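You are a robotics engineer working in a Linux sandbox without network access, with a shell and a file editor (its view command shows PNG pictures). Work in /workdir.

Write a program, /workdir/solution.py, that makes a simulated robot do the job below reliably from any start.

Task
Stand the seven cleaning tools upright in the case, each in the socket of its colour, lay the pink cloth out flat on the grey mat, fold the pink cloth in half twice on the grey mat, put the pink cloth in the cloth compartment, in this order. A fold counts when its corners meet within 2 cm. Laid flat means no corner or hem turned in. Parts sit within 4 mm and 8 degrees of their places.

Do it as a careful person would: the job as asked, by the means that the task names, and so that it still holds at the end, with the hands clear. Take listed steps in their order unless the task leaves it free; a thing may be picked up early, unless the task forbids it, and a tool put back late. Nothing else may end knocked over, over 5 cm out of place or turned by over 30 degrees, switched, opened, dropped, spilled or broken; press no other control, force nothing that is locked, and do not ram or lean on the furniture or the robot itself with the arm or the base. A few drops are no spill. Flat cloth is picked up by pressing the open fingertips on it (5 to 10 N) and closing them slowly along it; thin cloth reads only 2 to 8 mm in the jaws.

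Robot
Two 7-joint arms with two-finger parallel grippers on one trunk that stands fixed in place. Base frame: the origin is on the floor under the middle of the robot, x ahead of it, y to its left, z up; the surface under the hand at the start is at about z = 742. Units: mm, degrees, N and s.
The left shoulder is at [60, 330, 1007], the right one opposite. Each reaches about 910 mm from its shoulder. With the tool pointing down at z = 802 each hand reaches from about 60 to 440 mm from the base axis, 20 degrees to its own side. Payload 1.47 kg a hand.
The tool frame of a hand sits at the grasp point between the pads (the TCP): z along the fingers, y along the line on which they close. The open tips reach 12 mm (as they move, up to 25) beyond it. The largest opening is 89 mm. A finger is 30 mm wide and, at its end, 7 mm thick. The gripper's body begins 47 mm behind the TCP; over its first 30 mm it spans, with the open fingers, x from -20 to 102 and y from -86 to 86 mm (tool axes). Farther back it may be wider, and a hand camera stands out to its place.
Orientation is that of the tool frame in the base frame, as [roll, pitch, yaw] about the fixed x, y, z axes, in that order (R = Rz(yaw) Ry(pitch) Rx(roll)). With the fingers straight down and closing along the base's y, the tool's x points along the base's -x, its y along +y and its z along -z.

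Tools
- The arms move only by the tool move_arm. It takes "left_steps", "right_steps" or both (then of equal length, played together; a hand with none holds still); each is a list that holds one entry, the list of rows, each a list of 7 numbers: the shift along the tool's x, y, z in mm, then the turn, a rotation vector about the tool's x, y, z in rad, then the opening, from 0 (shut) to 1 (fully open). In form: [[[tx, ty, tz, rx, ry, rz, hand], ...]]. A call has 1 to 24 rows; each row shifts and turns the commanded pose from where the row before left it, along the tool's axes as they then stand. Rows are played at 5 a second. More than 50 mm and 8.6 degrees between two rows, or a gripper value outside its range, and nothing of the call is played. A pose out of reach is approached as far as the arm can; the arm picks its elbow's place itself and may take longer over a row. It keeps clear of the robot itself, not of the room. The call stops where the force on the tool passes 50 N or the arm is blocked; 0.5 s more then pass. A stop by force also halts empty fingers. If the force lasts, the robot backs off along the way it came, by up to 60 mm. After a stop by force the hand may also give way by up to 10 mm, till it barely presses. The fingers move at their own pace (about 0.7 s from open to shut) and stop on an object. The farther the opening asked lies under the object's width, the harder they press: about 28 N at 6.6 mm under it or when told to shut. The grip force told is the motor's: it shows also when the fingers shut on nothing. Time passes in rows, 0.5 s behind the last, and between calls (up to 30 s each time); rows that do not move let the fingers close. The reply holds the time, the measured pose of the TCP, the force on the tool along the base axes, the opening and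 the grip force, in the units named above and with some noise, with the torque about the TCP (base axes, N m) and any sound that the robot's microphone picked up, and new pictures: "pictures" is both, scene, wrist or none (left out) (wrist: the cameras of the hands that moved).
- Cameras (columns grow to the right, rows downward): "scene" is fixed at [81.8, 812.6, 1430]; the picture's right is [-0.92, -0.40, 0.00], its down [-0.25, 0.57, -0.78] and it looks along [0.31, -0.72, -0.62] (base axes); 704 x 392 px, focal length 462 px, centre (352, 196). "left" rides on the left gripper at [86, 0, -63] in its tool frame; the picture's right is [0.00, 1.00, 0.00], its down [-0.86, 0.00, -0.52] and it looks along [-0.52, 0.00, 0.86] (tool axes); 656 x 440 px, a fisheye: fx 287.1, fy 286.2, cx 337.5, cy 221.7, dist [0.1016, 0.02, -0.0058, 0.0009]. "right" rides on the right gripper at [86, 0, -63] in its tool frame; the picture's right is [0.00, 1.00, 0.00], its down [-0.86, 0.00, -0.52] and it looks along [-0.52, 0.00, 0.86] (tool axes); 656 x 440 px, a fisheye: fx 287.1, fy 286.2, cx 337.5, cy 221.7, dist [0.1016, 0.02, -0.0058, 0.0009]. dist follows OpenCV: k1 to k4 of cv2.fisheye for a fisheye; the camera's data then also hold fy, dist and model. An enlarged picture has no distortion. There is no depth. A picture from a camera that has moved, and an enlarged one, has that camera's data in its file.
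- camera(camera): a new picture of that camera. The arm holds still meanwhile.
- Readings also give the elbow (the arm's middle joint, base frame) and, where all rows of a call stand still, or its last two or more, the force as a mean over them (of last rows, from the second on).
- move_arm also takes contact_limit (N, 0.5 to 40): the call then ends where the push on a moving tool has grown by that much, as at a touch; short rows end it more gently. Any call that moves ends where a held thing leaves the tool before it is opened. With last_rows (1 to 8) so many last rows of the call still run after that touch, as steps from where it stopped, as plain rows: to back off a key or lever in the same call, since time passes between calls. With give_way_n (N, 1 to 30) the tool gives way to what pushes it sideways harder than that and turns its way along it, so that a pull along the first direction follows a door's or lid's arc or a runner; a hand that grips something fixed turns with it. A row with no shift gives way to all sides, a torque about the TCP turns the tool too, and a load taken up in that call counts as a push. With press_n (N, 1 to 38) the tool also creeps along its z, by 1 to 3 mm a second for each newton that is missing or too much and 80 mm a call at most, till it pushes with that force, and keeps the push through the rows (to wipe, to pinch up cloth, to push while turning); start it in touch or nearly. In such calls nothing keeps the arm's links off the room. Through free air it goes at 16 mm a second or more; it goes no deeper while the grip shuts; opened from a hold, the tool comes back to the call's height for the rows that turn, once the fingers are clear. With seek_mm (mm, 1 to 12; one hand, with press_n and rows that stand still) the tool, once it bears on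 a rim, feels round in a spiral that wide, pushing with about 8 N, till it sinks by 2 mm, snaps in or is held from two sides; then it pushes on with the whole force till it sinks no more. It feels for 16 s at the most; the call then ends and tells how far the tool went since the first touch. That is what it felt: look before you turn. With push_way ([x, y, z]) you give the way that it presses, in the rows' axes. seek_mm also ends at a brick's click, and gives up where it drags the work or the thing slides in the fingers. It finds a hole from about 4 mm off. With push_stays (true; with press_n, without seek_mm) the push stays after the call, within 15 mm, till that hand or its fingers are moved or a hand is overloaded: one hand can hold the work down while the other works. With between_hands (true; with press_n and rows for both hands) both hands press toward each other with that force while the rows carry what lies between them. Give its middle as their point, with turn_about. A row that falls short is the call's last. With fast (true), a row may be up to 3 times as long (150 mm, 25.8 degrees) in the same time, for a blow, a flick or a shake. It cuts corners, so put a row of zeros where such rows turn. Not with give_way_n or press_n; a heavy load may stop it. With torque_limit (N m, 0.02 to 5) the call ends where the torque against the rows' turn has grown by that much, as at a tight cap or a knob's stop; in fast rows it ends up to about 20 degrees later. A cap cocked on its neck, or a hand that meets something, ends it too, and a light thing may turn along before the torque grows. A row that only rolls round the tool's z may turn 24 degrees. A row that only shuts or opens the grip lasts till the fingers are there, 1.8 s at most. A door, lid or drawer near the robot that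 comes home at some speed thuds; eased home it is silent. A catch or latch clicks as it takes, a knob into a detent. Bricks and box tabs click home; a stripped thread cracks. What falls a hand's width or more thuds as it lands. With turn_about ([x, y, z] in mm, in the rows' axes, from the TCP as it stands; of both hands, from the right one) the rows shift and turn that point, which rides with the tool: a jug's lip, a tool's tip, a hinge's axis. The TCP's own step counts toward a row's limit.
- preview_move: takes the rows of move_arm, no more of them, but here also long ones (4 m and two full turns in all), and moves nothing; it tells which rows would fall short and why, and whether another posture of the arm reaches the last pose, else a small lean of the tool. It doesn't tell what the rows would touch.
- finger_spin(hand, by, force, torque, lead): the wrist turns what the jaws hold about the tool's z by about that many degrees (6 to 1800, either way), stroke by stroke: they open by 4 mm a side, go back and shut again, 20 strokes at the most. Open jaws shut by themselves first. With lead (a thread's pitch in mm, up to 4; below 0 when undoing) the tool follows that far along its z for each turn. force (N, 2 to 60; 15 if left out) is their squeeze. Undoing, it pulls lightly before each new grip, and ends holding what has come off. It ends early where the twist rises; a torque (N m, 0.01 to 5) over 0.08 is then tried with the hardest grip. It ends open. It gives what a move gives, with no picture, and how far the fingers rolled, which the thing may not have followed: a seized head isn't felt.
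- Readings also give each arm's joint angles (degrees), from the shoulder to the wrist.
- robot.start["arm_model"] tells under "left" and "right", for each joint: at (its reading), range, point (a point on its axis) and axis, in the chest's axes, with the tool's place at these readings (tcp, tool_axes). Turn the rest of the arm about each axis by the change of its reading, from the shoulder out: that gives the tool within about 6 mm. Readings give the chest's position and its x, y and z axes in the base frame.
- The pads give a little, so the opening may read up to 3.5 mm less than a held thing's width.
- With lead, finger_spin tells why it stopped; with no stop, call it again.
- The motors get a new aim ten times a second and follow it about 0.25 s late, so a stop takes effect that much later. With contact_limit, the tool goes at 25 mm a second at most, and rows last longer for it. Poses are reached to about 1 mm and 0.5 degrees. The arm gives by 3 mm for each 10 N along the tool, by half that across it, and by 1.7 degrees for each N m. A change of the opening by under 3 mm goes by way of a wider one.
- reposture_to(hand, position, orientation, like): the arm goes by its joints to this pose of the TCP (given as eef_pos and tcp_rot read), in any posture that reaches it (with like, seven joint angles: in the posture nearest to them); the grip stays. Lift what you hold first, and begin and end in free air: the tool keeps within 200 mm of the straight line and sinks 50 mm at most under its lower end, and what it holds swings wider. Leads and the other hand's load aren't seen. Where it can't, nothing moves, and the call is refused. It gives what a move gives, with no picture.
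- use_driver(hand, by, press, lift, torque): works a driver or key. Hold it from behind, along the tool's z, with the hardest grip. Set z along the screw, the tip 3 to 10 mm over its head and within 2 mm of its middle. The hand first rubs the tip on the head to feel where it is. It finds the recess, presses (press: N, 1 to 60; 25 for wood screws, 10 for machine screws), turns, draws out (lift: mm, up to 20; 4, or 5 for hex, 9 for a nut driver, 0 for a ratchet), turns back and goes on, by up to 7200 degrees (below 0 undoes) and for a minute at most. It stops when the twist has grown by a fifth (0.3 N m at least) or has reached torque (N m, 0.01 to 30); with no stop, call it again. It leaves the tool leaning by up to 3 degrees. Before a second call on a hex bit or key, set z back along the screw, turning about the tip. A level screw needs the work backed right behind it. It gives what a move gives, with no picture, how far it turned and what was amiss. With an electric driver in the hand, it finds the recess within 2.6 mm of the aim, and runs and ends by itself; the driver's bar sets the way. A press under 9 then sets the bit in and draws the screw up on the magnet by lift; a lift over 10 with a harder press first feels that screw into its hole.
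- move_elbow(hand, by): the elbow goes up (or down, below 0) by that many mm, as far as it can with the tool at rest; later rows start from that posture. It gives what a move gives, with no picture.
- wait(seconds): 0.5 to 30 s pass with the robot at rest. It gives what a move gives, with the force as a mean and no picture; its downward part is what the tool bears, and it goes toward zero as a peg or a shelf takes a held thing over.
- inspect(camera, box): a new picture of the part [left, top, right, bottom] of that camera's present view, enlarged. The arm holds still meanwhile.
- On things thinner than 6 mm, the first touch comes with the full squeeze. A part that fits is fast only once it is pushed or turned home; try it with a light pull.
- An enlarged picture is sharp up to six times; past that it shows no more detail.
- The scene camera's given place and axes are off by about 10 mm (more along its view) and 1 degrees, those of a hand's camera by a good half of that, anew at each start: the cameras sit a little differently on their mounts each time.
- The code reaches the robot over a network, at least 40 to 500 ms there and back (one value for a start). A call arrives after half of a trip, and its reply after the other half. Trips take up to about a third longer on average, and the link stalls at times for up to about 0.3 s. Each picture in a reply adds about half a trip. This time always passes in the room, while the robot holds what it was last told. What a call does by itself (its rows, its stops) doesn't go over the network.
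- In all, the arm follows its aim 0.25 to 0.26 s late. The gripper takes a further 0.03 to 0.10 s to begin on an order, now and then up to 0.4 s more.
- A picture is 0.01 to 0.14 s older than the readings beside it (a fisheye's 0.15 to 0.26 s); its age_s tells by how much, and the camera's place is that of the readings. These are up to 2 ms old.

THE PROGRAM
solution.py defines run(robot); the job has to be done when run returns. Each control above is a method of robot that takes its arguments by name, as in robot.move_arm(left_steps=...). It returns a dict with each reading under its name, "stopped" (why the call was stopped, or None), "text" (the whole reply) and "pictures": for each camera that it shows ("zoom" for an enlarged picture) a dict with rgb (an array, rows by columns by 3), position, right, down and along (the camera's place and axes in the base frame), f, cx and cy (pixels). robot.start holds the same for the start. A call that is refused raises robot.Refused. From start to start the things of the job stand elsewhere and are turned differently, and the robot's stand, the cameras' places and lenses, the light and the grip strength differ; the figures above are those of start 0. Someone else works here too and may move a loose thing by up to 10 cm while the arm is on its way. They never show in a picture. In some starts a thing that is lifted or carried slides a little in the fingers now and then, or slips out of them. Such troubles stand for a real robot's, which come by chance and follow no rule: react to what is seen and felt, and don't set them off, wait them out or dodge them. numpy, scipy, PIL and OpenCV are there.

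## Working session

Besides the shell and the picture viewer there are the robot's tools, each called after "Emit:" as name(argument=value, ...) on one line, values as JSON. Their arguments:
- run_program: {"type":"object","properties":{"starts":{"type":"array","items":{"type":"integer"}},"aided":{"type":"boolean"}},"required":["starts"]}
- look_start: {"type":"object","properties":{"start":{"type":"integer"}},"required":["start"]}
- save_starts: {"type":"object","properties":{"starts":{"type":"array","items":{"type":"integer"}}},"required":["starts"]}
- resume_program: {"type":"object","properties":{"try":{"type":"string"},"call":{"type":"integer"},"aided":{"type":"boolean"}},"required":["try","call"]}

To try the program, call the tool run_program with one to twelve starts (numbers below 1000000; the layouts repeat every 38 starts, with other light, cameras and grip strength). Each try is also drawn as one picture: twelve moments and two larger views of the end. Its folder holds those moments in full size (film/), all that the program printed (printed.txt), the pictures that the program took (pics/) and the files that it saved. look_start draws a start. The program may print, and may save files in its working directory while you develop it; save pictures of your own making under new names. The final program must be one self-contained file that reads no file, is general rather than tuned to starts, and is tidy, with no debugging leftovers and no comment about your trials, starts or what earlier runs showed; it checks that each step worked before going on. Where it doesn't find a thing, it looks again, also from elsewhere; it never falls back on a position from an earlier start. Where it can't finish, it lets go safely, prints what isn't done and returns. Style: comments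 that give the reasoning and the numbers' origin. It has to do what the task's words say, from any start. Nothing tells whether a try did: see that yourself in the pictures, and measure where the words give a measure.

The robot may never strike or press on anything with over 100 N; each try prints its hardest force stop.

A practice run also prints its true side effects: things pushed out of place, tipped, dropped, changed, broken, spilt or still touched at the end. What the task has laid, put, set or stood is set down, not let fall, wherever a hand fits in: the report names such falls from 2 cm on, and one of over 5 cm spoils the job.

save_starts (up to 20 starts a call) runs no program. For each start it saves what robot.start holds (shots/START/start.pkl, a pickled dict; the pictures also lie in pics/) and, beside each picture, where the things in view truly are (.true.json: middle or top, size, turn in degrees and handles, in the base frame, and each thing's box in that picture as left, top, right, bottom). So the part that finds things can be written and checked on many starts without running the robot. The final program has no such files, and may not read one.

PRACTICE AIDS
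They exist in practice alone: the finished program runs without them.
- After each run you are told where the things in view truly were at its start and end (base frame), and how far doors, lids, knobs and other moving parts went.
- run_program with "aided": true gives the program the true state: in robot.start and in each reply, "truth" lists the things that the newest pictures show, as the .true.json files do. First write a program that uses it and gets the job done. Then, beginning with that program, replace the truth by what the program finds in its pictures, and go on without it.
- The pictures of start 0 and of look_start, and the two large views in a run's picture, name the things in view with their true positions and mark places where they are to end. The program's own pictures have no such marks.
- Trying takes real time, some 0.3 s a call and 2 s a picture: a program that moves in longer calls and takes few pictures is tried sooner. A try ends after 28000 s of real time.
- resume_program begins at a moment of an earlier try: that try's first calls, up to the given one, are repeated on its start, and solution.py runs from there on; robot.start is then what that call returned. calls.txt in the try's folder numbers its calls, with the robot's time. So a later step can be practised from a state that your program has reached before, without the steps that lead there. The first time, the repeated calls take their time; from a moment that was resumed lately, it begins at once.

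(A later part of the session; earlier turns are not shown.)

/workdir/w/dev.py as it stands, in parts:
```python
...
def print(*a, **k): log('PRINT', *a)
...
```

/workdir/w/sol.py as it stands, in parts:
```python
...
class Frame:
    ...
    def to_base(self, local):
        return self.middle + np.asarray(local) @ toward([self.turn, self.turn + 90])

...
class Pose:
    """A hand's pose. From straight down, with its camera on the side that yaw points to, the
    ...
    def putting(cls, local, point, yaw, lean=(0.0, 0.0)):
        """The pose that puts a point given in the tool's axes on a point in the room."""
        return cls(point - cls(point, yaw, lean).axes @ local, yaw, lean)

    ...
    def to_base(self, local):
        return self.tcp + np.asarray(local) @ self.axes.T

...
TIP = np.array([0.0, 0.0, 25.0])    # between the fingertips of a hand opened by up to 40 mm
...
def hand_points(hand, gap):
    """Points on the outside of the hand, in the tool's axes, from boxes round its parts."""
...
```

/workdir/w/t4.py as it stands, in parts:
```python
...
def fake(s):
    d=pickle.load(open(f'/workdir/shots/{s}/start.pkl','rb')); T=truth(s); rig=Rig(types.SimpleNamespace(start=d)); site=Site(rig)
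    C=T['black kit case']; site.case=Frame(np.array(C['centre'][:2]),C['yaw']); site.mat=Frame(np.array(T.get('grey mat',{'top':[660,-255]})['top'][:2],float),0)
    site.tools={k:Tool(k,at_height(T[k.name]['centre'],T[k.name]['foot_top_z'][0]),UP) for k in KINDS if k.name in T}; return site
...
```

```bash
cd /workdir; cat src/50_clothsee.py; cat w/hooks.py; cat w/dev.py; cat w/exp3.py w/exp11.py w/res.py w/cfg.py w/build.sh w/js.sh w/mkcfg.py
```

```text
# ------------------------------------------------------------------------------------------
# Seeing the cloth
# ------------------------------------------------------------------------------------------
OUTLINE_PITCH = 0.5
# A pinch leaves a crease. From this far off a corner on, the cloth's weight flattens it again;
# nearer, the corner would stay turned up.
OFF_CORNER = 46.0


def pinkness(view):
    """Above 0 on the cloth. Red exceeds green there by a fifth of their sum or more, in light
    and in shade; unlike on the red and the purple tool, blue lies between the two."""
    red, green, blue = cv2.split(cv2.GaussianBlur(view.rgb, (0, 0), 0.7))
    excess = red - green
    return np.minimum.reduce([excess - 0.13 * (red + green) - 3,
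                              4 * (blue - green - 0.06 * excess), 2 * (red - blue) + 0.3 * excess])


@dataclass
class Corner:
    """A sharp, jutting point of the cloth's outline."""
    along: float            # how far round the outline it is
    at: np.ndarray
    sides: np.ndarray       # unit vectors away from the point, forward and back along the outline
    runs: np.ndarray        # how far the outline keeps about straight along each of them
    blunt: float            # how far the outline stays behind the point where the sides meet
    height: float

    @property
    def promise(self):
        """From 0 to 1: how much this looks like one of the cloth's own corners, lying free.
        Those are sharp and square with straight hems, where a fold is rounded and raised."""
        angle = np.degrees(np.arccos(np.clip(self.sides[0] @ self.sides[1], -1, 1)))
        return (np.exp(-((angle - 88) / 25) ** 2 - (self.blunt / 1.6) ** 2 - (self.height / 8) ** 2)
                * np.sqrt(np.prod(np.clip(self.runs / 45, 0, 1))))


class Outline:
    """The cloth's outline, anticlockwise, as it falls on the level z that the cloth lies on."""

    def __init__(self, points, z=MAT_Z):
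        self.points, self.z = points, z
        self.heights = np.zeros(len(points))
        self.share = cv2.contourArea(points.astype(np.float32)) / CLOTH_SIZE ** 2
        self.middle = (points.min(axis=0) + points.max(axis=0)) / 2

    @classmethod
    def seen(cls, view, middle, half, z=MAT_Z):
        """The outline of the largest pink patch within half of middle, or None."""
        pitch = max(OUTLINE_PITCH, half / 600)
        grid = level_grid(middle, half, z, pitch)
        pink = view.resample(pinkness(view), grid) > 0
        contours, _ = cv2.findContours(pink.astype(np.uint8), cv2.RETR_EXTERNAL, cv2.CHAIN_APPROX_NONE)
        contour = max(contours, key=cv2.contourArea, default=None)
        if contour is None or cv2.contourArea(contour) * pitch ** 2 < 0.05 * CLOTH_SIZE ** 2:
            return None
        if cv2.contourArea(contour, oriented=True) < 0:
            contour = contour[::-1]
        points = gaussian_filter1d(grid[contour[:, 0, 1], contour[:, 0, 0], :2], 1.0, axis=0, mode="wrap")
        way = np.r_[0, np.cumsum(length(np.diff(points, axis=0)))]
        even = np.arange(0, way[-1], OUTLINE_PITCH)
        return cls(np.stack([np.interp(even, way, column) for column in points.T], axis=1), z)

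    def grown(self, margin):
        """The outline's points, that much further out, on its level."""
        forward = unit(np.roll(self.points, -6, axis=0) - np.roll(self.points, 6, axis=0))
        return at_height(self.points + margin * forward[:, ::-1] * [1, -1], self.z)

    def measure_heights(self, view, others):
        """Each point of the outline lies somewhere on its ray in the view that it came from:
        no lower than where that ray first runs over pink in all the other views."""
        levels = np.arange(0.0, 41.0, 2.0)
        feet = self.grown(-1.5)
        rays = (view.position - feet) / (view.position[2] - self.z)
        points = feet + levels[:, None, None] * rays
        pink = np.all([(other.sample(pinkness(other), points) > 0) | ~other.shows(points) for other in others], axis=0)
        pink[-1] = True
        self.heights = levels[np.argmax(pink, axis=0)]

    def still_in(self, view):
        """Whether all the pink in a later view can belong to a cloth within this outline."""
        grid = level_grid(self.middle, 260, self.z, 4.0)
        pink = grid[view.resample(pinkness(view), grid) > 0]
        polygon = self.points[::8].astype(np.float32)
        # A heap is up to 60 mm high, so each ray is followed that far up.
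        rays = (view.position - pink) / (view.position[2] - self.z)
        within = [any(cv2.pointPolygonTest(polygon, tuple((foot + height * ray)[:2]), True) > -8
                      for height in (0, 20, 40, 60)) for foot, ray in zip(pink[::7], rays[::7])]
        return len(within) > 10 and np.mean(within) > 0.93

    def _indices(self, along, start, stop):
        steps = (along + np.arange(start, stop, np.sign(stop - start) * OUTLINE_PITCH)) / OUTLINE_PITCH
        return np.rint(steps).astype(int) % len(self.points)

    def _stretch(self, along, start, stop):
        """The outline from start to stop mm beyond a point on it (negative: before it)."""
        return self.points[self._indices(along, start, stop)]

    @cached_property
    def corners(self):
        reach = int(5 / OUTLINE_PITCH)
        chords = (np.roll(self.points, -reach, axis=0) - self.points) @ [1, 1j]
        bend = np.degrees(np.angle(chords * np.roll(chords, reach).conj()))
        corners = []
        for index in np.flatnonzero((bend > 35) & (bend == maximum_filter1d(bend, 2 * reach, mode="wrap"))):
            along, anchors, sides, runs = index * OUTLINE_PITCH, [], [], []
            for way in (1, -1):
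                near, far = self._stretch(along, 2.5 * way, 10 * way), self._stretch(along, 2.5 * way, 330 * way)
                side = unit(near[-4:].mean(axis=0) - near[:4].mean(axis=0))
                # A hem may curve gently; it has ended where it has swerved by 30 degrees.
                swerved = unit(far[reach:] - far[:-reach]) @ side < np.cos(np.radians(30))
                anchors.append(near.mean(axis=0))
                sides.append(side)
                runs.append(5 + OUTLINE_PITCH * np.argmax(np.r_[swerved, True]))
            meet = anchors[0] + sides[0] * np.linalg.lstsq(np.c_[sides[0], -sides[1]], anchors[1] - anchors[0], rcond=None)[0][0]
            corners.append(Corner(along, self.points[index], np.array(sides), np.array(runs),
                                  length(self._stretch(along, -4, 4) - meet).min(),
                                  np.percentile(self.heights[self._indices(along, -14, 14)], 70)))
        return sorted(corners, key=lambda corner: -corner.promise)

    def edge(self, along):
        """The frame at a point of the outline whose x points inward, and how unfit the edge is
        there to be pinched: 0 where it is straight and on the ground, 1 where that is doubtful."""
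        piece = self._stretch(along, -22, 22)
        frame = Frame(piece[22:-22].mean(axis=0), bearing(piece[-1] - piece[0]) + 90)
        return frame, np.ptp(frame.to_local(piece)[:, 0]) / 10 + self.heights[self._indices(along, -22, 22)].mean() / 12

    def off_corners(self, edge):
        return all(length(corner.at - edge.middle) > OFF_CORNER - 8 for corner in self.corners if corner.promise > 0.4)

    def hems(self):
        """Each pair of corners that a whole, fairly straight hem could join, in the outline's order."""
        for first, second in itertools.permutations(self.corners, 2):
            way = (second.along - first.along) % (len(self.points) * OUTLINE_PITCH)
            chord = length(second.at - first.at)
            if chord > CLOTH_SIZE - 25 and way < min(chord + 15, CLOTH_SIZE + 25):
                yield first, second

    @cached_property
    def quad(self):
        """The four corners, anticlockwise, in which lines along the sides of a flat or folded
        cloth meet."""
        box = cv2.boxPoints(cv2.minAreaRect(self.points.astype(np.float32)))
        quad = box[np.argsort([bearing(point - box.mean(axis=0)) for point in box])].astype(float)
        for _ in range(2):
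            normals, distances = [], []
            for start, end in zip(quad, np.roll(quad, -1, axis=0)):
                side = Frame((start + end) / 2, bearing(end - start))
                along, inward = side.to_local(self.points).T
                near = (np.abs(along) < 0.4 * length(end - start)) & (inward < side.to_local(self.middle)[1] / 2)
                slope, offset = np.polyfit(along[near], inward[near], 1) if near.sum() > 20 else (0, 0)
                normals.append(toward(side.turn + np.degrees(np.arctan(slope)) + 90))
                distances.append(normals[-1] @ side.to_base((0, offset)))
            quad = np.array([np.linalg.solve([normals[k - 1], normals[k]], [distances[k - 1], distances[k]])
                             for k in range(4)])
        return quad

    @property
    def sides(self):
        """The lengths of the quad's sides; side k runs from its corner k to the next."""
        return length(np.roll(self.quad, -1, axis=0) - self.quad)

    @property
    def missing(self):
        """How far the cloth stays behind each corner of the quad."""
        return cKDTree(self.points).query(self.quad)[0]

    def mid_side(self, k):
        """The frame on the outline half way along a side of the quad, its x pointing across.
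        What a hem lacks in length has gone into ridges, which show as kinks in the outline."""
        middles = (self.quad + np.roll(self.quad, -1, axis=0)) / 2
        frame = Frame(middles[k % 4], bearing(middles[(k + 2) % 4] - middles[k % 4]))
        inward, along = frame.to_local(self.points).T
        start, end = along[inward < 25].min(), along[inward < 25].max()
        stations = np.linspace(start + 20, end - 20, 35)
        edge = np.array([inward[np.abs(along - station) < 1].min() for station in stations])
        kinks = np.abs(np.diff(edge) - np.median(np.diff(edge))) ** 3 + 0.01
        lacking = np.clip(CLOTH_SIZE + 5 - (end - start), 0, 16) * (end - start > 1.5 * HALF)
        shift = lacking / 2 * np.average(np.repeat([-1, 1], 17), weights=kinks)
        return Frame(frame.to_base((edge[13:22].mean(), stations[17] + shift)), frame.turn)

    def side_before(self, turn):
        """The side of the quad from which the cloth extends with about that bearing."""
        return int(np.argmin((self.quad + np.roll(self.quad, -1, axis=0)) @ toward(turn)))


def keep(v,h,tag='p',**k):
    pickle.dump(dict(pic={k: x for k, x in v.picture.items() if k != 'rgb'}, png=cv2.imencode('.png', v.picture['rgb'])[1], position=v.position, axes=v.axes, white=v.white, tip=h.tip, yaw=h.pose.yaw, truth=ctruth(), **k), open(tag+'%04d.pkl' % _N[0], 'wb')); shot(v,tag)
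_LAST=[None]; _HOLD=[None]
_hook(Hand,'look',lambda v,h:_LAST.__setitem__(0,v)); _hook(Hand,'look_closely',lambda v,h,p:_LAST.__setitem__(0,v))
_hook(Folder,'outer_hem',lambda r,s,h,f:(keep(_LAST[0],h,'e',frame=(f.middle,f.turn)),log('edge',f.to_local(ctruth()).round().astype(int).tolist())))
def rel(site,name,goal,hands=None):
    if hands:
        T=np.array([h.tip for h in hands]); sceneshot(site, np.r_[T+[100,100,30],T-[100,100,-30],at_height(T+[100,100,0],742),at_height(T-[100,100,0],742)])
    else: site.rig.robot.camera(camera='scene')
    C=ctruth(); log(name,'max',max(cspread()[0],default=0),np.c_[goal.to_local(C),C[:,2]-742].round().astype(int).tolist(),'top',TRUTH['pink cloth']['top_z']-742)
_pre(Handler,'lay',lambda s,hold,g,path:path in (FOLD_PATH,PACKET_PATH) and rel(s.site,'hang',g,list(hold.poses)))
_hook(Folder,'drape',lambda r,s,hold,g:rel(s.site,'FOLDED',g))
_hook(Folder,'is_stowed',lambda r,s:log('STOWED',r,cspread(),(s.site.case.to_local(ctruth())-COMPARTMENT_AT).round().tolist()))
def _hov(s,hold,o,gap=0):
    _HOLD[0]=hold if gap==FOLD_GAP else None
    if _HOLD[0]: log('before',np.c_[hold.frame.to_local(ctruth()),ctruth()[:,2]-742].round().astype(int).tolist())
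_pre(Handler,'hover',_hov)
_move=Rig.move
def _move2(rig,*legs,**o):
    r=_move(rig,*legs,**o)
    if _HOLD[0] and o.get('press_n')==PRESS and len(legs)==2:
        rig.robot.camera(camera='scene'); F=_HOLD[0].frame
        log('gathered',F.to_local(ctruth())[:,0].round().astype(int),[F.to_local(h.tip) for h in rig.hands])
    return r
Rig.move=_move2
def _lifted(s,hold,g):
    if s.trails:
        s.rig.settle()
        for h in hold.poses: keep(h.look(),h,'t')
_pre(Folder,'drape',_lifted)
def tipshot(h): pass
def _limit(s,*a):
    if _SIM[0]>LIMIT: raise TimeoutError
_pre(Folder,'spread',_limit); _pre(Folder,'draw_out',_limit)
LIMIT=9999
# ---- development hooks (not part of the final program)
import builtins, time as _time, traceback, pickle, json as _json
np.set_printoptions(precision=1, suppress=True, linewidth=250)
_log = open('log.txt', 'w'); TRUTH = {}; _N = [0]; _T0 = _time.time(); _SIM=[0]
def log(*a): builtins.print('[%d %.0fs]' % (_N[0], _SIM[0]), *[round(float(v),2) if isinstance(v,(float,np.floating)) else v for v in a], file=_log, flush=True)
def print(*a, **k): log('PRINT', *a)
class Spy:
    def __init__(s, robot):
        s._r = robot; s.Refused = robot.Refused; s.start = dict(robot.start); s._note(robot.start)
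        if s.start.get('time_s') != 0.0:
            s.start = dict(s.wait(seconds=0.5)); s.start['pictures'] = {c: s.camera(camera=c)['pictures'][c] for c in ('left', 'right')}
    def _note(s, r):
        for t in r.get('truth') or []: TRUTH[t['name']] = t
        _SIM[0] = r.get('time_s', _SIM[0])
    def __getattr__(s, name):
        def call(**kw):
            t = _time.time(); r = getattr(s._r, name)(**kw); _N[0] += 1; s._note(r)
            if name in ('move_arm', 'reposture_to', 'move_elbow'):
                hs = [h for h in ('left', 'right') if h + '_steps' in kw or kw.get('hand') == h]
                log('  .', name[-5:], len(kw.get(hs[0] + '_steps', [[]])[0]), {k: v for k, v in kw.items() if 'steps' not in k and name == 'move_arm'} or '', '%.0fr' % (_time.time() - t),
                    *['%s %s F%s%s g%.1f/%.0f J%s' % (h[0].upper(), np.array(r[h + '_eef_pos']), np.array(r[h + '_force']), ' M%s rot%s' % (np.rint(100 * np.array(r[h + '_moment']) @ Rotation.from_euler('xyz', r[h + '_tcp_rot'], degrees=True).as_matrix()).astype(int), np.degrees(np.arcsin(Rotation.from_euler('xyz', r[h + '_tcp_rot'], degrees=True).as_matrix()[2, :2]))) if 'press_n' in kw else '', r[h + '_finger_gap'], r[h + '_grasp_force'], np.round(r[h + '_joint angles']).astype(int)) for h in hs], r['text'].split('time_s')[0].strip()[:260].replace('\n', ' '), (r['stopped'] or '')[:110])
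            return r
        return call
def ctruth():
    t = TRUTH.get('pink cloth'); return np.array(t['own_corners']) if t else np.zeros((0, 3))
_seen = Outline.seen.__func__
def _draw(o):
    view, middle, half, z, n, C = o._dev; pitch = half / 250
    im = view.resample(view.rgb, level_grid(middle, half, z, pitch)); im = np.ascontiguousarray((255 * np.clip(im / 255,0,1) ** .75).astype('u1').transpose(1, 0, 2)[::-1, ::-1, ::-1])
    px = lambda p: tuple(np.rint(250 - (np.array(p)[:2] - middle[:2])[::-1] / pitch).astype(int).tolist())
    for p, h in zip(o.points[::8], o.heights[::8]):
        if h > 3: cv2.circle(im, px(p), 2, (255, 100, 0) if h < 11 else (0, 0, 255), -1)
    for i, c in enumerate(C):
        p = px(view.on_level(view.project(c), z)); cv2.circle(im, p, 7, (0, 255, 255), 1); cv2.putText(im, str(i) + ('^%d' % (c[2] - 742) if c[2] > 746 else ''), (p[0] - 20, p[1] - 9), 0, .7, (0, 255, 255), 2)
    for c in o.corners:
        if c.promise > .03: cv2.circle(im, px(c.at), 2, (0, 255, 0), -1); cv2.putText(im, '%d' % (100 * c.promise), px(c.at + 25 * pitch * c.sides.sum(0)), 0, .7, (0, 255, 0), 2)
    del o.__dict__['corners']
    for p in getattr(o, '_marks', []):
        for y in (-27, 27): cv2.line(im, px(p.to_base([-15, y, 24])), px(p.to_base([15, y, 24])), (255, 255, 255), 2)
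    cv2.imwrite('%s%04d.png' % ('o' if half > 150 else 'c', n), im)
def _seen2(cls, view, middle, half, z=MAT_Z):
    o = _seen(cls, view, middle, half, z)
    if half > 400 or o is None: return o
    o._dev = view, middle, half, z, _N[0], ctruth(); _draw(o)
    pickle.dump(dict(pic={k: v for k, v in view.picture.items() if k != 'rgb'}, png=cv2.imencode('.png', view.picture['rgb'])[1], position=view.position, axes=view.axes, middle=middle, half=half, z=z, truth=ctruth(), open=TRUTH.get('pink cloth', {}).get('lies_open')), open('o%04d.pkl' % _N[0], 'wb'))
    if half > 150: log('outline area', o.share, 'open', TRUTH.get('pink cloth', {}).get('lies_open'), 'top', TRUTH.get('pink cloth', {}).get('top_z'), 'truth', ctruth().astype(int).tolist())
    return o
Outline.seen = classmethod(_seen2)
_fit_mount = fit_mount
def fit_mount(s, c, d):
    r = _fit_mount(s, c, d); log('mount', np.round(r[0], 2).tolist(), r[1].middle, r[1].turn, 'err', np.round(r[2], 2).tolist(), [len(x[1]) for x in s]); return r
def _hook(obj, name, after):
    f = getattr(obj, name) if not isinstance(obj, dict) else obj[name]
    def g(*a, **k):
        r = f(*a, **k); after(r, *a, **k); return r
    if isinstance(obj, dict): obj[name] = g
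    else: setattr(obj, name, g)
def terr(t): return None if t is None else str((t.at(t.kind.height / 2) - TRUTH[t.kind.name]["centre"]) if t.kind.name in TRUTH else t.foot) + ("" if t.upright else "LYING" + str(t.axis))
_hook(Site, 'spot_tool', lambda r, s, k, v, *a: a or log('  spot', k.name, len(v), terr(r)))
_hook(Site, 'follow_case', lambda r, s, v: log('  case', r, len(ring_middles(v, s.case)), s.case.middle, s.case.turn))
_hook(globals(), 'refit_tool', lambda r, v, t: log('  refit', t.kind.name, r and r.foot - t.foot, terr(r)))
_hook(globals(), 'refit_held', lambda r, v, t, p: log('  held', t.kind.name, r and (r.foot - t.foot) @ p.axes))
_hook(Packer, 'choose_grip', lambda g, s, t: None)

def _pre(obj, name, before):
    f = getattr(obj, name)
    def g(*a, **k): before(*a, **k); return f(*a, **k)
    setattr(obj, name, g)
_pre(Packer, 'take', lambda s, g, p: log('grip', g.kind.name, g.hand.name[0], g.tilt))
def shot(v, tag='t'): cv2.imwrite('%s%04d.png' % (tag, _N[0]), np.asarray(v.picture['rgb'])[..., ::-1])
def tipshot(hand): hand.rig.settle(); shot(hand.look_closely(hand.pose.to_base(TIP + np.array([[0, -55, -30], [30, 75, 45]]))))
def sceneshot(site, pts):
    rig=site.rig
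    if not hasattr(site,'sv'): site.sv=View(rig.robot.camera(camera='scene')['pictures']['scene'],np.zeros(6))
    p=np.clip(site.sv.project(pts),0,site.sv.size-1); shot(View(rig.robot.inspect(camera='scene',box=[int(v) for v in (*p.min(0),*p.max(0))])['pictures']['zoom'],np.zeros(6)),'s')
def _after_pinch(r, s, poses, *a, **k):
    for h in poses:
        tipshot(h); log('pinched', h.name[0], h.gap, 'corner', min((h.pose.to_local(c) - TIP for c in ctruth()), key=length, default=None))
def _mark(s, hold, o, *a):
    o._marks = list(hold.poses.values()); _draw(o)
def cspread():
    C = ctruth(); return sorted(int(length(a - b)) for a, b in itertools.combinations(C, 2) if length(a - b) < 120), (C[:, 2] - 742).tolist()
_hook(Handler, 'gather', _after_pinch)
_pre(Handler, 'hover', _mark)
_hook(Outline, 'measure_heights', lambda r, o, *a: _draw(o))
_hook(Handler, 'stretch', lambda r, s, h, *a: log('taut', *[length(np.subtract(*(p.to_base(TIP) for p in x.poses.values()))) for x in (h, r)]))
def stage(site, name, hands=None, pic=False):
    rig = site.rig; hands = hands or rig.hands
    if pic:
        T = np.array([h.tip for h in hands]); sceneshot(site, np.r_[T + [120, 120, 20], T - [120, 120, -20], at_height(T + [120, 120, 0], 742), at_height(T - [120, 120, 0], 742)])
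    else: rig.robot.camera(camera='scene')
    C = ctruth(); log('STAGE', name, cspread()[0], 'top', TRUTH['pink cloth']['top_z'] - 742, *[h.name[0] + str(length(C - h.tip).astype(int)) for h in hands], (C - [0, 0, 742]).astype(int).tolist())
Packer.step=lambda s: (s.site.tools or s.site.find_tools() or s.site.tools.update({k:s.site.socket(k) for k in KINDS if 0})) or True
_run=run
def run(robot):
    try: _run(Spy(robot))
    except TimeoutError: log('TIME')
    except Exception: log(traceback.format_exc())
LIMIT=440
def run(robot):
    site=resumed(robot,*CFG); f=Folder(site); rig=site.rig
    try:
        for i in range(3):
            if f.step(): break
    except Exception:
        log(traceback.format_exc())
def resumed(robot, mounts, mat, case):
    rig=Rig(Spy(robot)); site=Site(rig)
    for h,m in zip(rig.hands,mounts): h.mount=np.array(m)
    site.mat=Frame(np.array(mat,float),0); site.case=Frame(np.array(case[:2],float),case[2]); site.tools={k:site.socket(k) for k in KINDS}
    rig.robot.camera(camera='scene'); site.tools.update({k:Tool(k,at_height(TRUTH[k.name]['centre'],TRUTH[k.name]['foot_top_z'][0]),UP) for k in KINDS if k.name in TRUTH})
    return site
CFG=([[4.55, 6.32, 8.73, -0.13, 0.51, -1.38], [1.26, 6.89, -6.73, -0.18, 0.92, -0.99]], [560.0, -155.0], [618.0, 244.0, -94.0])
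#!/bin/bash
# build.sh            -> final solution.py ; build.sh dev [files] -> with logging hooks
cd /workdir; cat src/*.py > w/sol.py
if [ -z "$1" ]; then cp w/sol.py solution.py; else shift; cat w/sol.py w/dev.py "$@" > solution.py; fi
python3 w/names.py
(cd /tmp; python3 -c "import runpy; runpy.run_path(\"/workdir/solution.py\")")
#!/bin/bash
# js.sh NNN 'extra regex' : one compact block per try
cd /workdir; date
for d in runs/$1*; do echo "== ${d#runs/}"; grep -E "PRINT|FOLDED|STOWED|TIME|Trace|Error${2:+|$2}" $d/log.txt | sed -E 's/J\[[^]]*\]//g; s/np.float64//g; s/array//g; s/([0-9]\.[0-9]{2})[0-9]+/\1/g; s/([0-9]{2})\.[0-9]*/\1/g; s/\.0?([], ])/\1/g; s/ +/ /g; s/, /,/g; s/\[ /[/g; s/ \]/]/g; s/ [0-9]+s\]/]/; s/PRINT //; s/left/L/g; s/right/R/g' | cut -c1-${W:-150}; done
"""mkcfg.py RUN_startS -> w/cfg.py with the mounts, mat and case of that run (for resume experiments)"""
import sys,re; sys.path.insert(0,'/workdir/w'); from tab import truth
r=sys.argv[1]; T=truth(int(r.split('start')[1])%38); C=T['black kit case']
m=[eval(x) for x in re.findall(r'\] mount (\[[^]]*\])',open(f'/workdir/runs/{r}/log.txt').read())][:2]
open('/workdir/w/cfg.py','w').write('CFG=%r\n'%((m,T.get('grey mat',{'top':[660,-255]})['top'][:2],C['centre'][:2]+[C['yaw']]),))
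```

```bash
cd /workdir; for s in 10 9 6 7 22 30; do echo "== $s"; grep -E "FOLDED|hang|pinched|\] fold|before|gathered" runs/064_start$s/log.txt | tail -18 | sed -E 's/np.float64//g; s/array//g; s/([0-9]\.[0-9])[0-9]+/\1/g; s/ +/ /g; s/, /,/g; s/corner.*//' | cut -c1-130; done; ls runs/064_start10 | head -50; ls runs/064_start10/pics | wc -l
```

```text
== 10
[162 293s] before [[-138,137,1],[-139,-141,2],[136,-140,1],[135,136,2]]
[173 325s] gathered [-110 -115 100 110] [([ -6.7,-114.4]),([ 0.7,116.5])]
[174 327s] pinched l 3.2 
[174 327s] pinched r 2.2 
[174 327s] fold 177.6 250.0 [(11.9),(20.0)]
[177 331s] hang max 6 [[208,134,28],[210,-141,30],[210,-145,35],[208,130,29]] top 164.0
[183 343s] FOLDED max 8 [[105,135,3],[104,-143,1],[96,-147,2],[108,129,3]] top 25.0
[189 351s] folded? 1 [285.7 140.1 277.8 120.6] [8.1 2.5 3.2 2. ]
[189 351s] before [[-141,59,3],[137,60,1],[141,53,2],[-135,61,3]]
[209 390s] gathered [-113 112 114 -105] [([ -2.6,-44.8]),([-0.3,41.2])]
[210 392s] pinched l 2.7 
[210 392s] pinched r 4.1 
[213 394s] fold -200.6 -180.0 [(12.0),(20.0)]
[216 399s] hang max 58 [[178,72,31],[206,62,25],[227,40,29],[186,51,37]] top 168.0
[221 410s] FOLDED max 20 [[110,73,1],[113,64,3],[114,58,4],[101,55,1]] top 28.0
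[227 421s] folded? 2 [144.2 131.7 139.1 144.7] [ 6.8 4.9 10.2 4.7]
[237 441s] pinched l 3.2 
[241 448s] hang max 42 [[144,65,46],[180,57,43],[183,55,58],[146,42,40]] top 181.0
== 9
[117 232s] . e_arm 18 {'contact_limit': 2} 10r L [ 573.7 -74.6 1002.2] F[-0.3 -1.1 0.5] g3.3/12 J[ 26 32 14 71 2 71 -54] R [ 570.9
[145 286s] before [[-138,136,1],[-134,-139,13],[135,-136,1],[136,135,2]]
[156 318s] gathered [-111 -113 112 111] [([ -2.4,-115.4]),([ 0.5,116.6])]
[157 321s] pinched l 3.1 
[157 321s] pinched r 3.3 
[157 321s] fold 178.4 240.0 [(12.0),(12.0)]
[160 325s] hang max 25 [[211,135,29],[191,-137,30],[217,-138,33],[215,131,31]] top 151.0
[165 338s] FOLDED max 3 [[111,136,3],[112,-141,1],[111,-140,4],[110,136,5]] top 28.0
[171 347s] folded? 1 [123.8 277.9 122.4 279.2] [2.5 1.2 4. 7.2]
[171 347s] before [[-139,51,3],[139,53,1],[137,52,4],[-138,50,5]]
[198 395s] gathered [-137 134 107 -108] [([ -1.8,-39.7]),([-0.6,26.2])]
[199 397s] pinched l 3.5 
[199 397s] pinched r 3.4 
[202 399s] fold -210.1 -180.0 [(20.0),(20.0)]
[205 405s] hang max 114 [[146,-26,3],[165,-51,1],[227,39,34],[183,40,32]] top 156.0
[210 417s] FOLDED max 100 [[156,-26,1],[163,-42,6],[111,44,1],[112,38,1]] top 35.0
[216 428s] folded? 2 [154.5 137.6 170.1 139.9] [25.1 12.4 13.2 32.2]
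[238 464s] pinched r 9.6 
== 6
[115 239s] pinched l 3.5 
[118 249s] . e_arm 21 {'contact_limit': 2} 17r L [ 569.5 28.8 1001.2] F[-0.3 -0.1 0.5] g3.5/3 J[ 10 19 20 90 5 66 -63] R [ 571.5 -
[163 339s] before [[-139,134,1],[-137,-142,10],[135,-141,1],[136,135,1]]
[174 367s] gathered [-116 -110 110 104] [([ 0.4,-115.2]),([ -2.6,116. ])]
[175 369s] pinched l 3.4 
[175 369s] pinched r 3.2 
[175 369s] fold 178.2 250.0 [(12.0),(12.0)]
[178 374s] hang max 8 [[211,135,29],[201,-142,31],[208,-140,32],[218,131,32]] top 153.0
[183 387s] FOLDED max 3 [[109,139,3],[112,-140,1],[110,-139,3],[108,136,4]] top 20.0
[190 398s] folded? 1 [281. 120.4 277.6 126.7] [3.9 2.5 1.7 0.3]
[190 398s] before [[-139,55,3],[140,56,1],[139,54,3],[-137,54,4]]
[210 443s] gathered [-111 114 111 -105] [([ -2.4,-39.2]),([ 1. ,35.5])]
[211 446s] pinched l 2.7 
[211 446s] pinched r 4.7 
[214 447s] fold -199.6 -180.0 [(20.0),(20.0)]
[216 452s] hang max 48 [[180,57,25],[221,50,19],[227,47,33],[193,42,34]] top 168.0
[221 464s] FOLDED max 26 [[101,56,16],[121,47,1],[112,48,12],[110,47,1]] top 34.0
[227 476s] folded? 2 [151.3 116.6 141.3 138.2] [11.6 5.9 1.6 4.6]
== 7
[116 243s] pinched l 2.7 
[118 249s] . e_arm 15 {'contact_limit': 2} 8r L [ 622.9 -62.1 1003.2] F[ 0.2 -1.2 0.4] g2.7/3 J[ 20 43 21 54 -5 78 -54] R [ 623. -
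[163 344s] before [[-139,139,2],[-137,-138,7],[139,-135,1],[137,140,6]]
[174 378s] gathered [-105 -116 108 107] [([ -4. ,-113.8]),([ -4.9,115.3])]
[175 380s] pinched l 3.8 
[175 380s] pinched r 3.0 
[175 380s] fold 177.6 230.0 [(12.0),(12.0)]
[178 385s] hang max 31 [[179,140,33],[201,-132,30],[206,-132,30],[211,143,31]] top 152.0
[183 398s] FOLDED max 12 [[96,145,1],[112,-133,1],[111,-135,2],[108,142,5]] top 24.0
[189 408s] folded? 1 [124.1 280.7 128.2 281.7] [1.8 3.2 0.7 4.4]
[189 408s] before [[-142,48,1],[137,60,1],[139,59,2],[-139,59,5]]
[223 476s] gathered [-133 127 105 -105] [([ -2.6,-42.8]),([-1. ,6.3])]
[224 479s] pinched l 3.5 
[224 479s] pinched r 3.0 
[227 480s] fold -219.1 -180.0 [(12.0),(20.0)]
[230 487s] hang max 58 [[210,15,1],[219,10,1],[217,23,31],[175,10,40]] top 170.0
[235 499s] FOLDED max 45 [[136,12,1],[140,6,2],[107,38,1],[101,25,1]] top 29.0
[241 511s] folded? 2 [162.4 123.6 147.1 139.7] [17.1 16.7 5.7 0.4]
== 22
[118 216s] . e_arm 18 {'contact_limit': 2} 11r L [ 668. -75.5 1002.3] F[ 0.2 -1.8 0.1] g3.5/8 J[ 20 49 24 47 -8 72 -55] R [ 671. -
[163 303s] before [[-139,138,1],[-131,-131,10],[136,-141,1],[130,131,1]]
[174 333s] gathered [-112 -103 113 113] [([ 0.4,-112.4]),([ 0.5,116.5])]
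[175 335s] pinched l 4.2 
[175 335s] pinched r 2.3 
[175 335s] fold 176.1 250.0 [(11.9),(28.0)]
[179 342s] hang max 14 [[203,137,29],[197,-133,34],[207,-143,30],[203,125,29]] top 161.0
[184 354s] FOLDED max 14 [[101,140,4],[110,-136,1],[108,-140,7],[107,127,1]] top 21.0
[190 361s] folded? 1 [286.7 138.1 276.4 122.1] [5.4 8. 0.3 1.5]
[190 361s] before [[-141,56,4],[135,53,1],[139,51,7],[-128,61,1]]
[210 401s] gathered [-140 132 108 -108] [([ -0.4,-41.9]),([-2.5,36.8])]
[211 403s] pinched l 2.6 
[211 403s] pinched r 3.4 
[214 404s] fold -197.5 -180.0 [(20.0),(12.0)]
[217 410s] hang max 110 [[128,-64,1],[143,-26,6],[219,50,32],[197,41,35]] top 164.0
[222 421s] FOLDED max 105 [[125,-66,1],[150,-32,1],[109,57,1],[98,36,8]] top 29.0
[228 432s] folded? 2 [150. 141.7 181.5 166.4] [28.9 5.2 15.3 27.7]
[250 464s] pinched r 2.2 
== 30
[164 292s] before [[-137,134,6],[-136,-143,8],[134,-140,1],[131,135,1]]
[175 321s] gathered [-112 -110 110 106] [([ -0.2,-113.7]),([ -0.4,114.8])]
[176 323s] pinched l 4.1 
[176 323s] pinched r 4.4 
[176 323s] fold 180.2 250.0 [(12.0),(12.0)]
[179 327s] hang max 20 [[185,134,32],[196,-141,28],[199,-138,30],[205,135,34]] top 153.0
[184 338s] FOLDED max 3 [[108,135,1],[108,-142,1],[109,-140,1],[106,136,3]] top 24.0
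[191 347s] folded? 1 [282.7 118.7 279.3 125.9] [6.3 4.1 0.1 0.1]
[191 347s] before [[-138,48,1],[139,56,1],[137,57,1],[-139,46,3]]
[211 383s] gathered [-130 117 107 -115] [([ 0.6,-39.7]),([-3.2,25.9])]
[212 384s] pinched l 2.6 
[212 384s] pinched r 6.1 
[215 386s] fold -201.5 -180.0 [(20.0),(20.0)]
[217 390s] hang max 38 [[194,38,15],[210,42,11],[211,46,30],[179,39,34]] top 163.0
[223 401s] FOLDED max 33 [[123,46,1],[128,42,1],[107,52,1],[95,49,1]] top 36.0
[229 412s] folded? 2 [140.8 120.5 141.4 136.1] [12.5 6.1 6.3 1.2]
[239 431s] pinched l 5.7 
[253 461s] folded? 2 [112.2 106.3 153.9 156.2] [11.1 12.7 7. 2.1]
calls.txt
e0197.pkl
e0197.png
e0204.pkl
e0204.png
film
film.png
log.txt
o0057.pkl
o0057.png
o0061.pkl
o0061.png
o0087.pkl
o0087.png
o0106.pkl
o0106.png
o0128.pkl
o0128.png
o0145.pkl
o0145.png
o0162.pkl
o0162.png
o0189.pkl
o0189.png
o0227.pkl
o0227.png
o0248.pkl
o0248.png
pics
printed.txt
s0177.png
s0216.png
s0241.png
solution.py
t0212.pkl
t0212.png
t0213.pkl
t0213.png
118
```

```bash
cd /workdir; python3 w/mont.py 3 500 runs/064_start10/o0189.png runs/064_start9/o0171.png runs/064_start6/o0190.png runs/064_start10/s0177.png runs/064_start10/s0216.png runs/064_start9/s0205.png
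```

```text
(no output)
```

View /workdir/w/a.png

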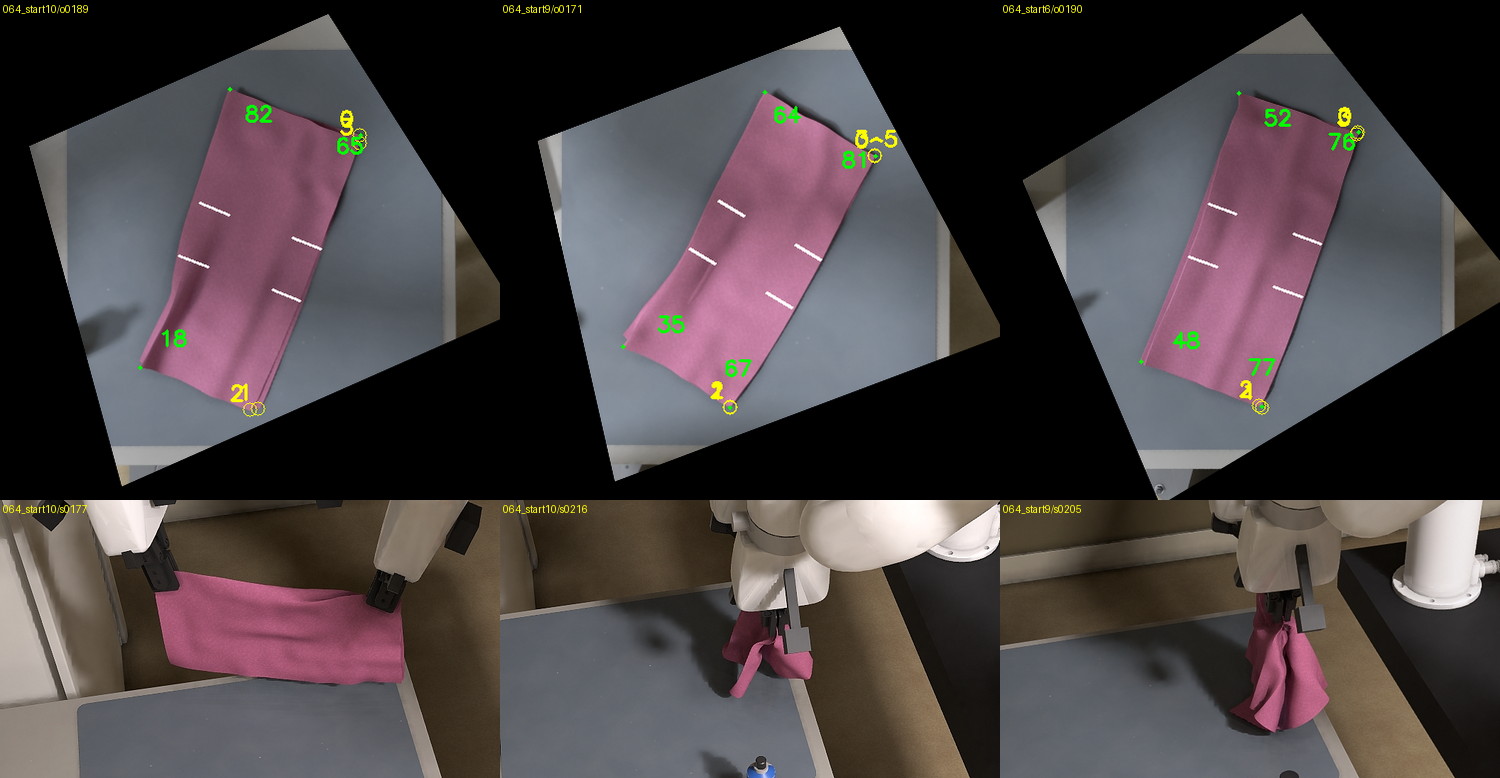

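```bash
cd /workdir; grep -n "def hand_points" -A32 src/35_site.py; grep -n "def travel" -A45 src/35_site.py; cat w/t4.py
```

```text
15:def hand_points(hand, gap):
16-    """Points on the outside of the hand, in the tool's axes, from boxes round its parts."""
17-    pad, end, knuckle = gap / 2, finger_reach(gap), 52 + 0.38 * gap
18-    finger = [(-15, 15, pad, pad + 7, end - 15, end), (-15, 15, pad, pad + 13, end - 52, end - 15),
19-              (-9, 9, pad, pad + 23, end - 52, end - 28), (-10, 10, pad, (pad + 23 + knuckle) / 2, end - 60, end - 45),
20-              (-10, 10, pad, knuckle, end - 85, end - 58)]
21-    boxes = [(box, 5) for box in finger] + [((a, b, -d, -c, e, f), 5) for a, b, c, d, e, f in finger]
22-    x, y, z = hand.camera_at
23-    boxes += [((-27, 27, -52, 52, -90, -47), 9), ((-56, 45, -50, 50, -290, -75), 20),
24-              ((x - 14, x + 28, y - 15, y + 15, z - 34, z + 10), 9), ((30, x, -6, 6, -115, z - 15), 12)]
25-    points = []
26-    for box, pitch in boxes:
27-        low, high = np.array(box[::2], float), np.array(box[1::2], float)
28-        lines = [np.linspace(a, b, int((b - a) / pitch) + 2) for a, b in zip(low, high)]
29-        solid = np.stack(np.meshgrid(*lines), axis=-1).reshape(-1, 3)
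30-        points.append(solid[np.any((solid == low) | (solid == high), axis=1)])
31-    return np.concatenate(points)
32-
33-
34-class Site:
35-    """The latest knowledge of the table."""
36-
37-    def __init__(self, rig):
38-        self.rig = rig
39-        self.case = self.mat = None
40-        self.tools = {}
41-
42-    def socket(self, kind):
43-        """The tool as it is to stand."""
44-        return Tool(kind, at_height(self.case.to_base(kind.socket), CASE_FLOOR), UP)
45-
46-    def packed(self, kind):
47-        tool = self.tools.get(kind)
81:    def travel(self, hand, goal, gap=None, load=()):
82-        """Up, across and down, high enough to pass everything by 15 mm, also with the points
83-        of a load. The way across curves round the shoulder, where the arm can't go."""
84-        start = hand.pose
85-        points = np.concatenate([hand_points(hand, max(hand.gap, gap or 0)), start.to_local(np.reshape(load, (-1, 3)))])
86-        for height in min(start.tcp[2], goal.tcp[2]) + np.arange(0, 190, 10):
87-            ends = [[hand.heading(pose.tcp), length((pose.tcp - hand.shoulder)[:2]), max(pose.tcp[2], height),
88-                     wrap(pose.yaw, hand.heading(pose.tcp)), *pose.lean] for pose in (start, goal)]
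89-            path = [Pose(at_height(hand.shoulder[:2] + radius * toward(heading), z), yaw, np.array(lean))
90-                    for heading, radius, z, yaw, *lean in np.linspace(*ends, 31)]
91-            if all(self.clearance(pose.to_base(points)) > 15 for pose in path):
92-                break
93-        self.rig.move(hand.to(path[0], stride=25))
94-        self.rig.move(*(hand.to(pose, gap) for pose in path[10::10]), hand.to(goal, stride=30))
95-
96-    def look_down(self, hand, place, distance=400, slant=0):
97-        self.rig.move(hand.to(hand.view_pose(at_height(place, TABLE_Z), distance, slant), OPEN))
98-        self.rig.settle()
99-        return hand.look()
100-
101-    def search(self, hand, spot, name):
102-        """Looks at the table from one place after another on this hand's side."""
103-        for x, y in ((540, 220), (680, 300), (440, 150), (600, 60), (600, 450)):
104-            view = self.look_down(hand, (x, 80 + y * hand.side))
105-            found = spot(view)
106-            if found:
107-                return found
108-        raise Setback(f"the {name} was not found")
109-
110-    def balance_white(self, hand):
111-        """The table round the case is neutral, so its colour is that of the light and camera."""
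112-        view = hand.look()
113-        points = at_height(self.case.middle + 230 * toward(np.arange(0, 360, 2)), TABLE_Z)
114-        colours = np.stack([view.sample(channel, points) for channel in cv2.split(view.picture["rgb"])], axis=1)
115-        colours = colours[view.shows(points) & (colours.max(axis=1) < 250)].astype(float)
116-        if len(colours) > 10:
117-            light = colours[colours.min(axis=1) >= np.median(colours.min(axis=1))]
118-            hand.white = np.clip(np.median(light / light.mean(axis=1, keepdims=True), axis=0), 0.85, 1.15)
119-
120-    def calibrate(self, hand, views, doubt):
121-        """The given camera poses are off by more than the sockets' play. Seen from several
122-        sides and distances, the rings fix both the camera's true mount and the case."""
123-        sightings = []
124-        for distance, slant, twist in views:
125-            field = socket_field(self.case)
126-            self.rig.move(hand.to(hand.view_pose(field.mean(axis=0), distance, slant, twist, above=8)))
import sys,pickle,time,types; sys.path.insert(0,'/workdir/w')
from sol import *; from tab import truth
def fake(s):
    d=pickle.load(open(f'/workdir/shots/{s}/start.pkl','rb')); T=truth(s); rig=Rig(types.SimpleNamespace(start=d)); site=Site(rig)
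    C=T['black kit case']; site.case=Frame(np.array(C['centre'][:2]),C['yaw']); site.mat=Frame(np.array(T.get('grey mat',{'top':[660,-255]})['top'][:2],float),0)
    site.tools={k:Tool(k,at_height(T[k.name]['centre'],T[k.name]['foot_top_z'][0]),UP) for k in KINDS if k.name in T}; return site
if __name__=='__main__':
  for s in range(38):
    site=fake(s); p=Packer(site); out=[]; t=time.time()
    for k in p.choose_order(list(site.tools)):
        try: g,r=p.choose_grip(site.tools[k]); out.append('%s-%s%d:%.0f'%(k.name[0],g.hand.name[0],g.tilt,r) if r<7 else '')
        except Setback: out.append('NONE')
        site.tools[k]=site.socket(k)
    print(s,*out,end='|')
```

```bash
cd /workdir/w; cat > t11.py <<'E'
from t4 import *
site=fake(7); L,R=site.rig.hands
def room(s,la,lb,dz=0,t=(12,12),gap=4,dx=0):
    P={R:Pose.putting(TIP,np.array([500,-150,800.]),0,np.array([-t[0],la])),L:Pose.putting(TIP,np.array([500+dx,-150+s,800.+dz]),0,np.array([-t[1],lb]))}
    a,b=[p.to_base(hand_points(h,gap)) for h,p in P.items()]
    return int(cKDTree(a).query(b)[0].min())
for t in ((12,12),(20,-20),(28,-28)):
  print(t)
  for s in (20,25,30,40,50,60,70):
    print(s,[(l,room(s,l,-l,t=t)) for l in (15,20,25,30,35,40,45,50)])
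E
python3 t11.py
```

```text
(12, 12)
20 [(15, 0), (20, 0), (25, 0), (30, 0), (35, 0), (40, 4), (45, 5), (50, 6)]
25 [(15, 0), (20, 0), (25, 0), (30, 0), (35, 2), (40, 9), (45, 10), (50, 11)]
30 [(15, 0), (20, 0), (25, 0), (30, 0), (35, 7), (40, 14), (45, 15), (50, 16)]
40 [(15, 0), (20, 0), (25, 0), (30, 4), (35, 17), (40, 24), (45, 25), (50, 26)]
50 [(15, 0), (20, 0), (25, 1), (30, 14), (35, 27), (40, 34), (45, 35), (50, 36)]
60 [(15, 0), (20, 0), (25, 11), (30, 24), (35, 37), (40, 44), (45, 45), (50, 46)]
70 [(15, 0), (20, 8), (25, 21), (30, 34), (35, 47), (40, 54), (45, 55), (50, 56)]
(20, -20)
20 [(15, 0), (20, 2), (25, 4), (30, 5), (35, 6), (40, 7), (45, 8), (50, 9)]
25 [(15, 2), (20, 4), (25, 5), (30, 10), (35, 11), (40, 12), (45, 13), (50, 14)]
30 [(15, 2), (20, 2), (25, 4), (30, 15), (35, 15), (40, 16), (45, 18), (50, 19)]
40 [(15, 4), (20, 4), (25, 10), (30, 24), (35, 25), (40, 26), (45, 28), (50, 29)]
50 [(15, 4), (20, 5), (25, 19), (30, 33), (35, 35), (40, 36), (45, 37), (50, 39)]
60 [(15, 3), (20, 14), (25, 29), (30, 38), (35, 45), (40, 46), (45, 47), (50, 48)]
70 [(15, 8), (20, 23), (25, 35), (30, 46), (35, 55), (40, 56), (45, 57), (50, 58)]
(28, -28)
20 [(15, 1), (20, 4), (25, 4), (30, 5), (35, 6), (40, 7), (45, 8), (50, 9)]
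25 [(15, 5), (20, 8), (25, 9), (30, 10), (35, 11), (40, 12), (45, 13), (50, 14)]
30 [(15, 8), (20, 13), (25, 14), (30, 15), (35, 16), (40, 17), (45, 18), (50, 19)]
40 [(15, 11), (20, 19), (25, 24), (30, 25), (35, 25), (40, 26), (45, 28), (50, 29)]
50 [(15, 14), (20, 27), (25, 33), (30, 34), (35, 35), (40, 36), (45, 37), (50, 38)]
60 [(15, 22), (20, 30), (25, 40), (30, 44), (35, 45), (40, 46), (45, 47), (50, 48)]
70 [(15, 27), (20, 36), (25, 48), (30, 54), (35, 55), (40, 56), (45, 57), (50, 58)]
```

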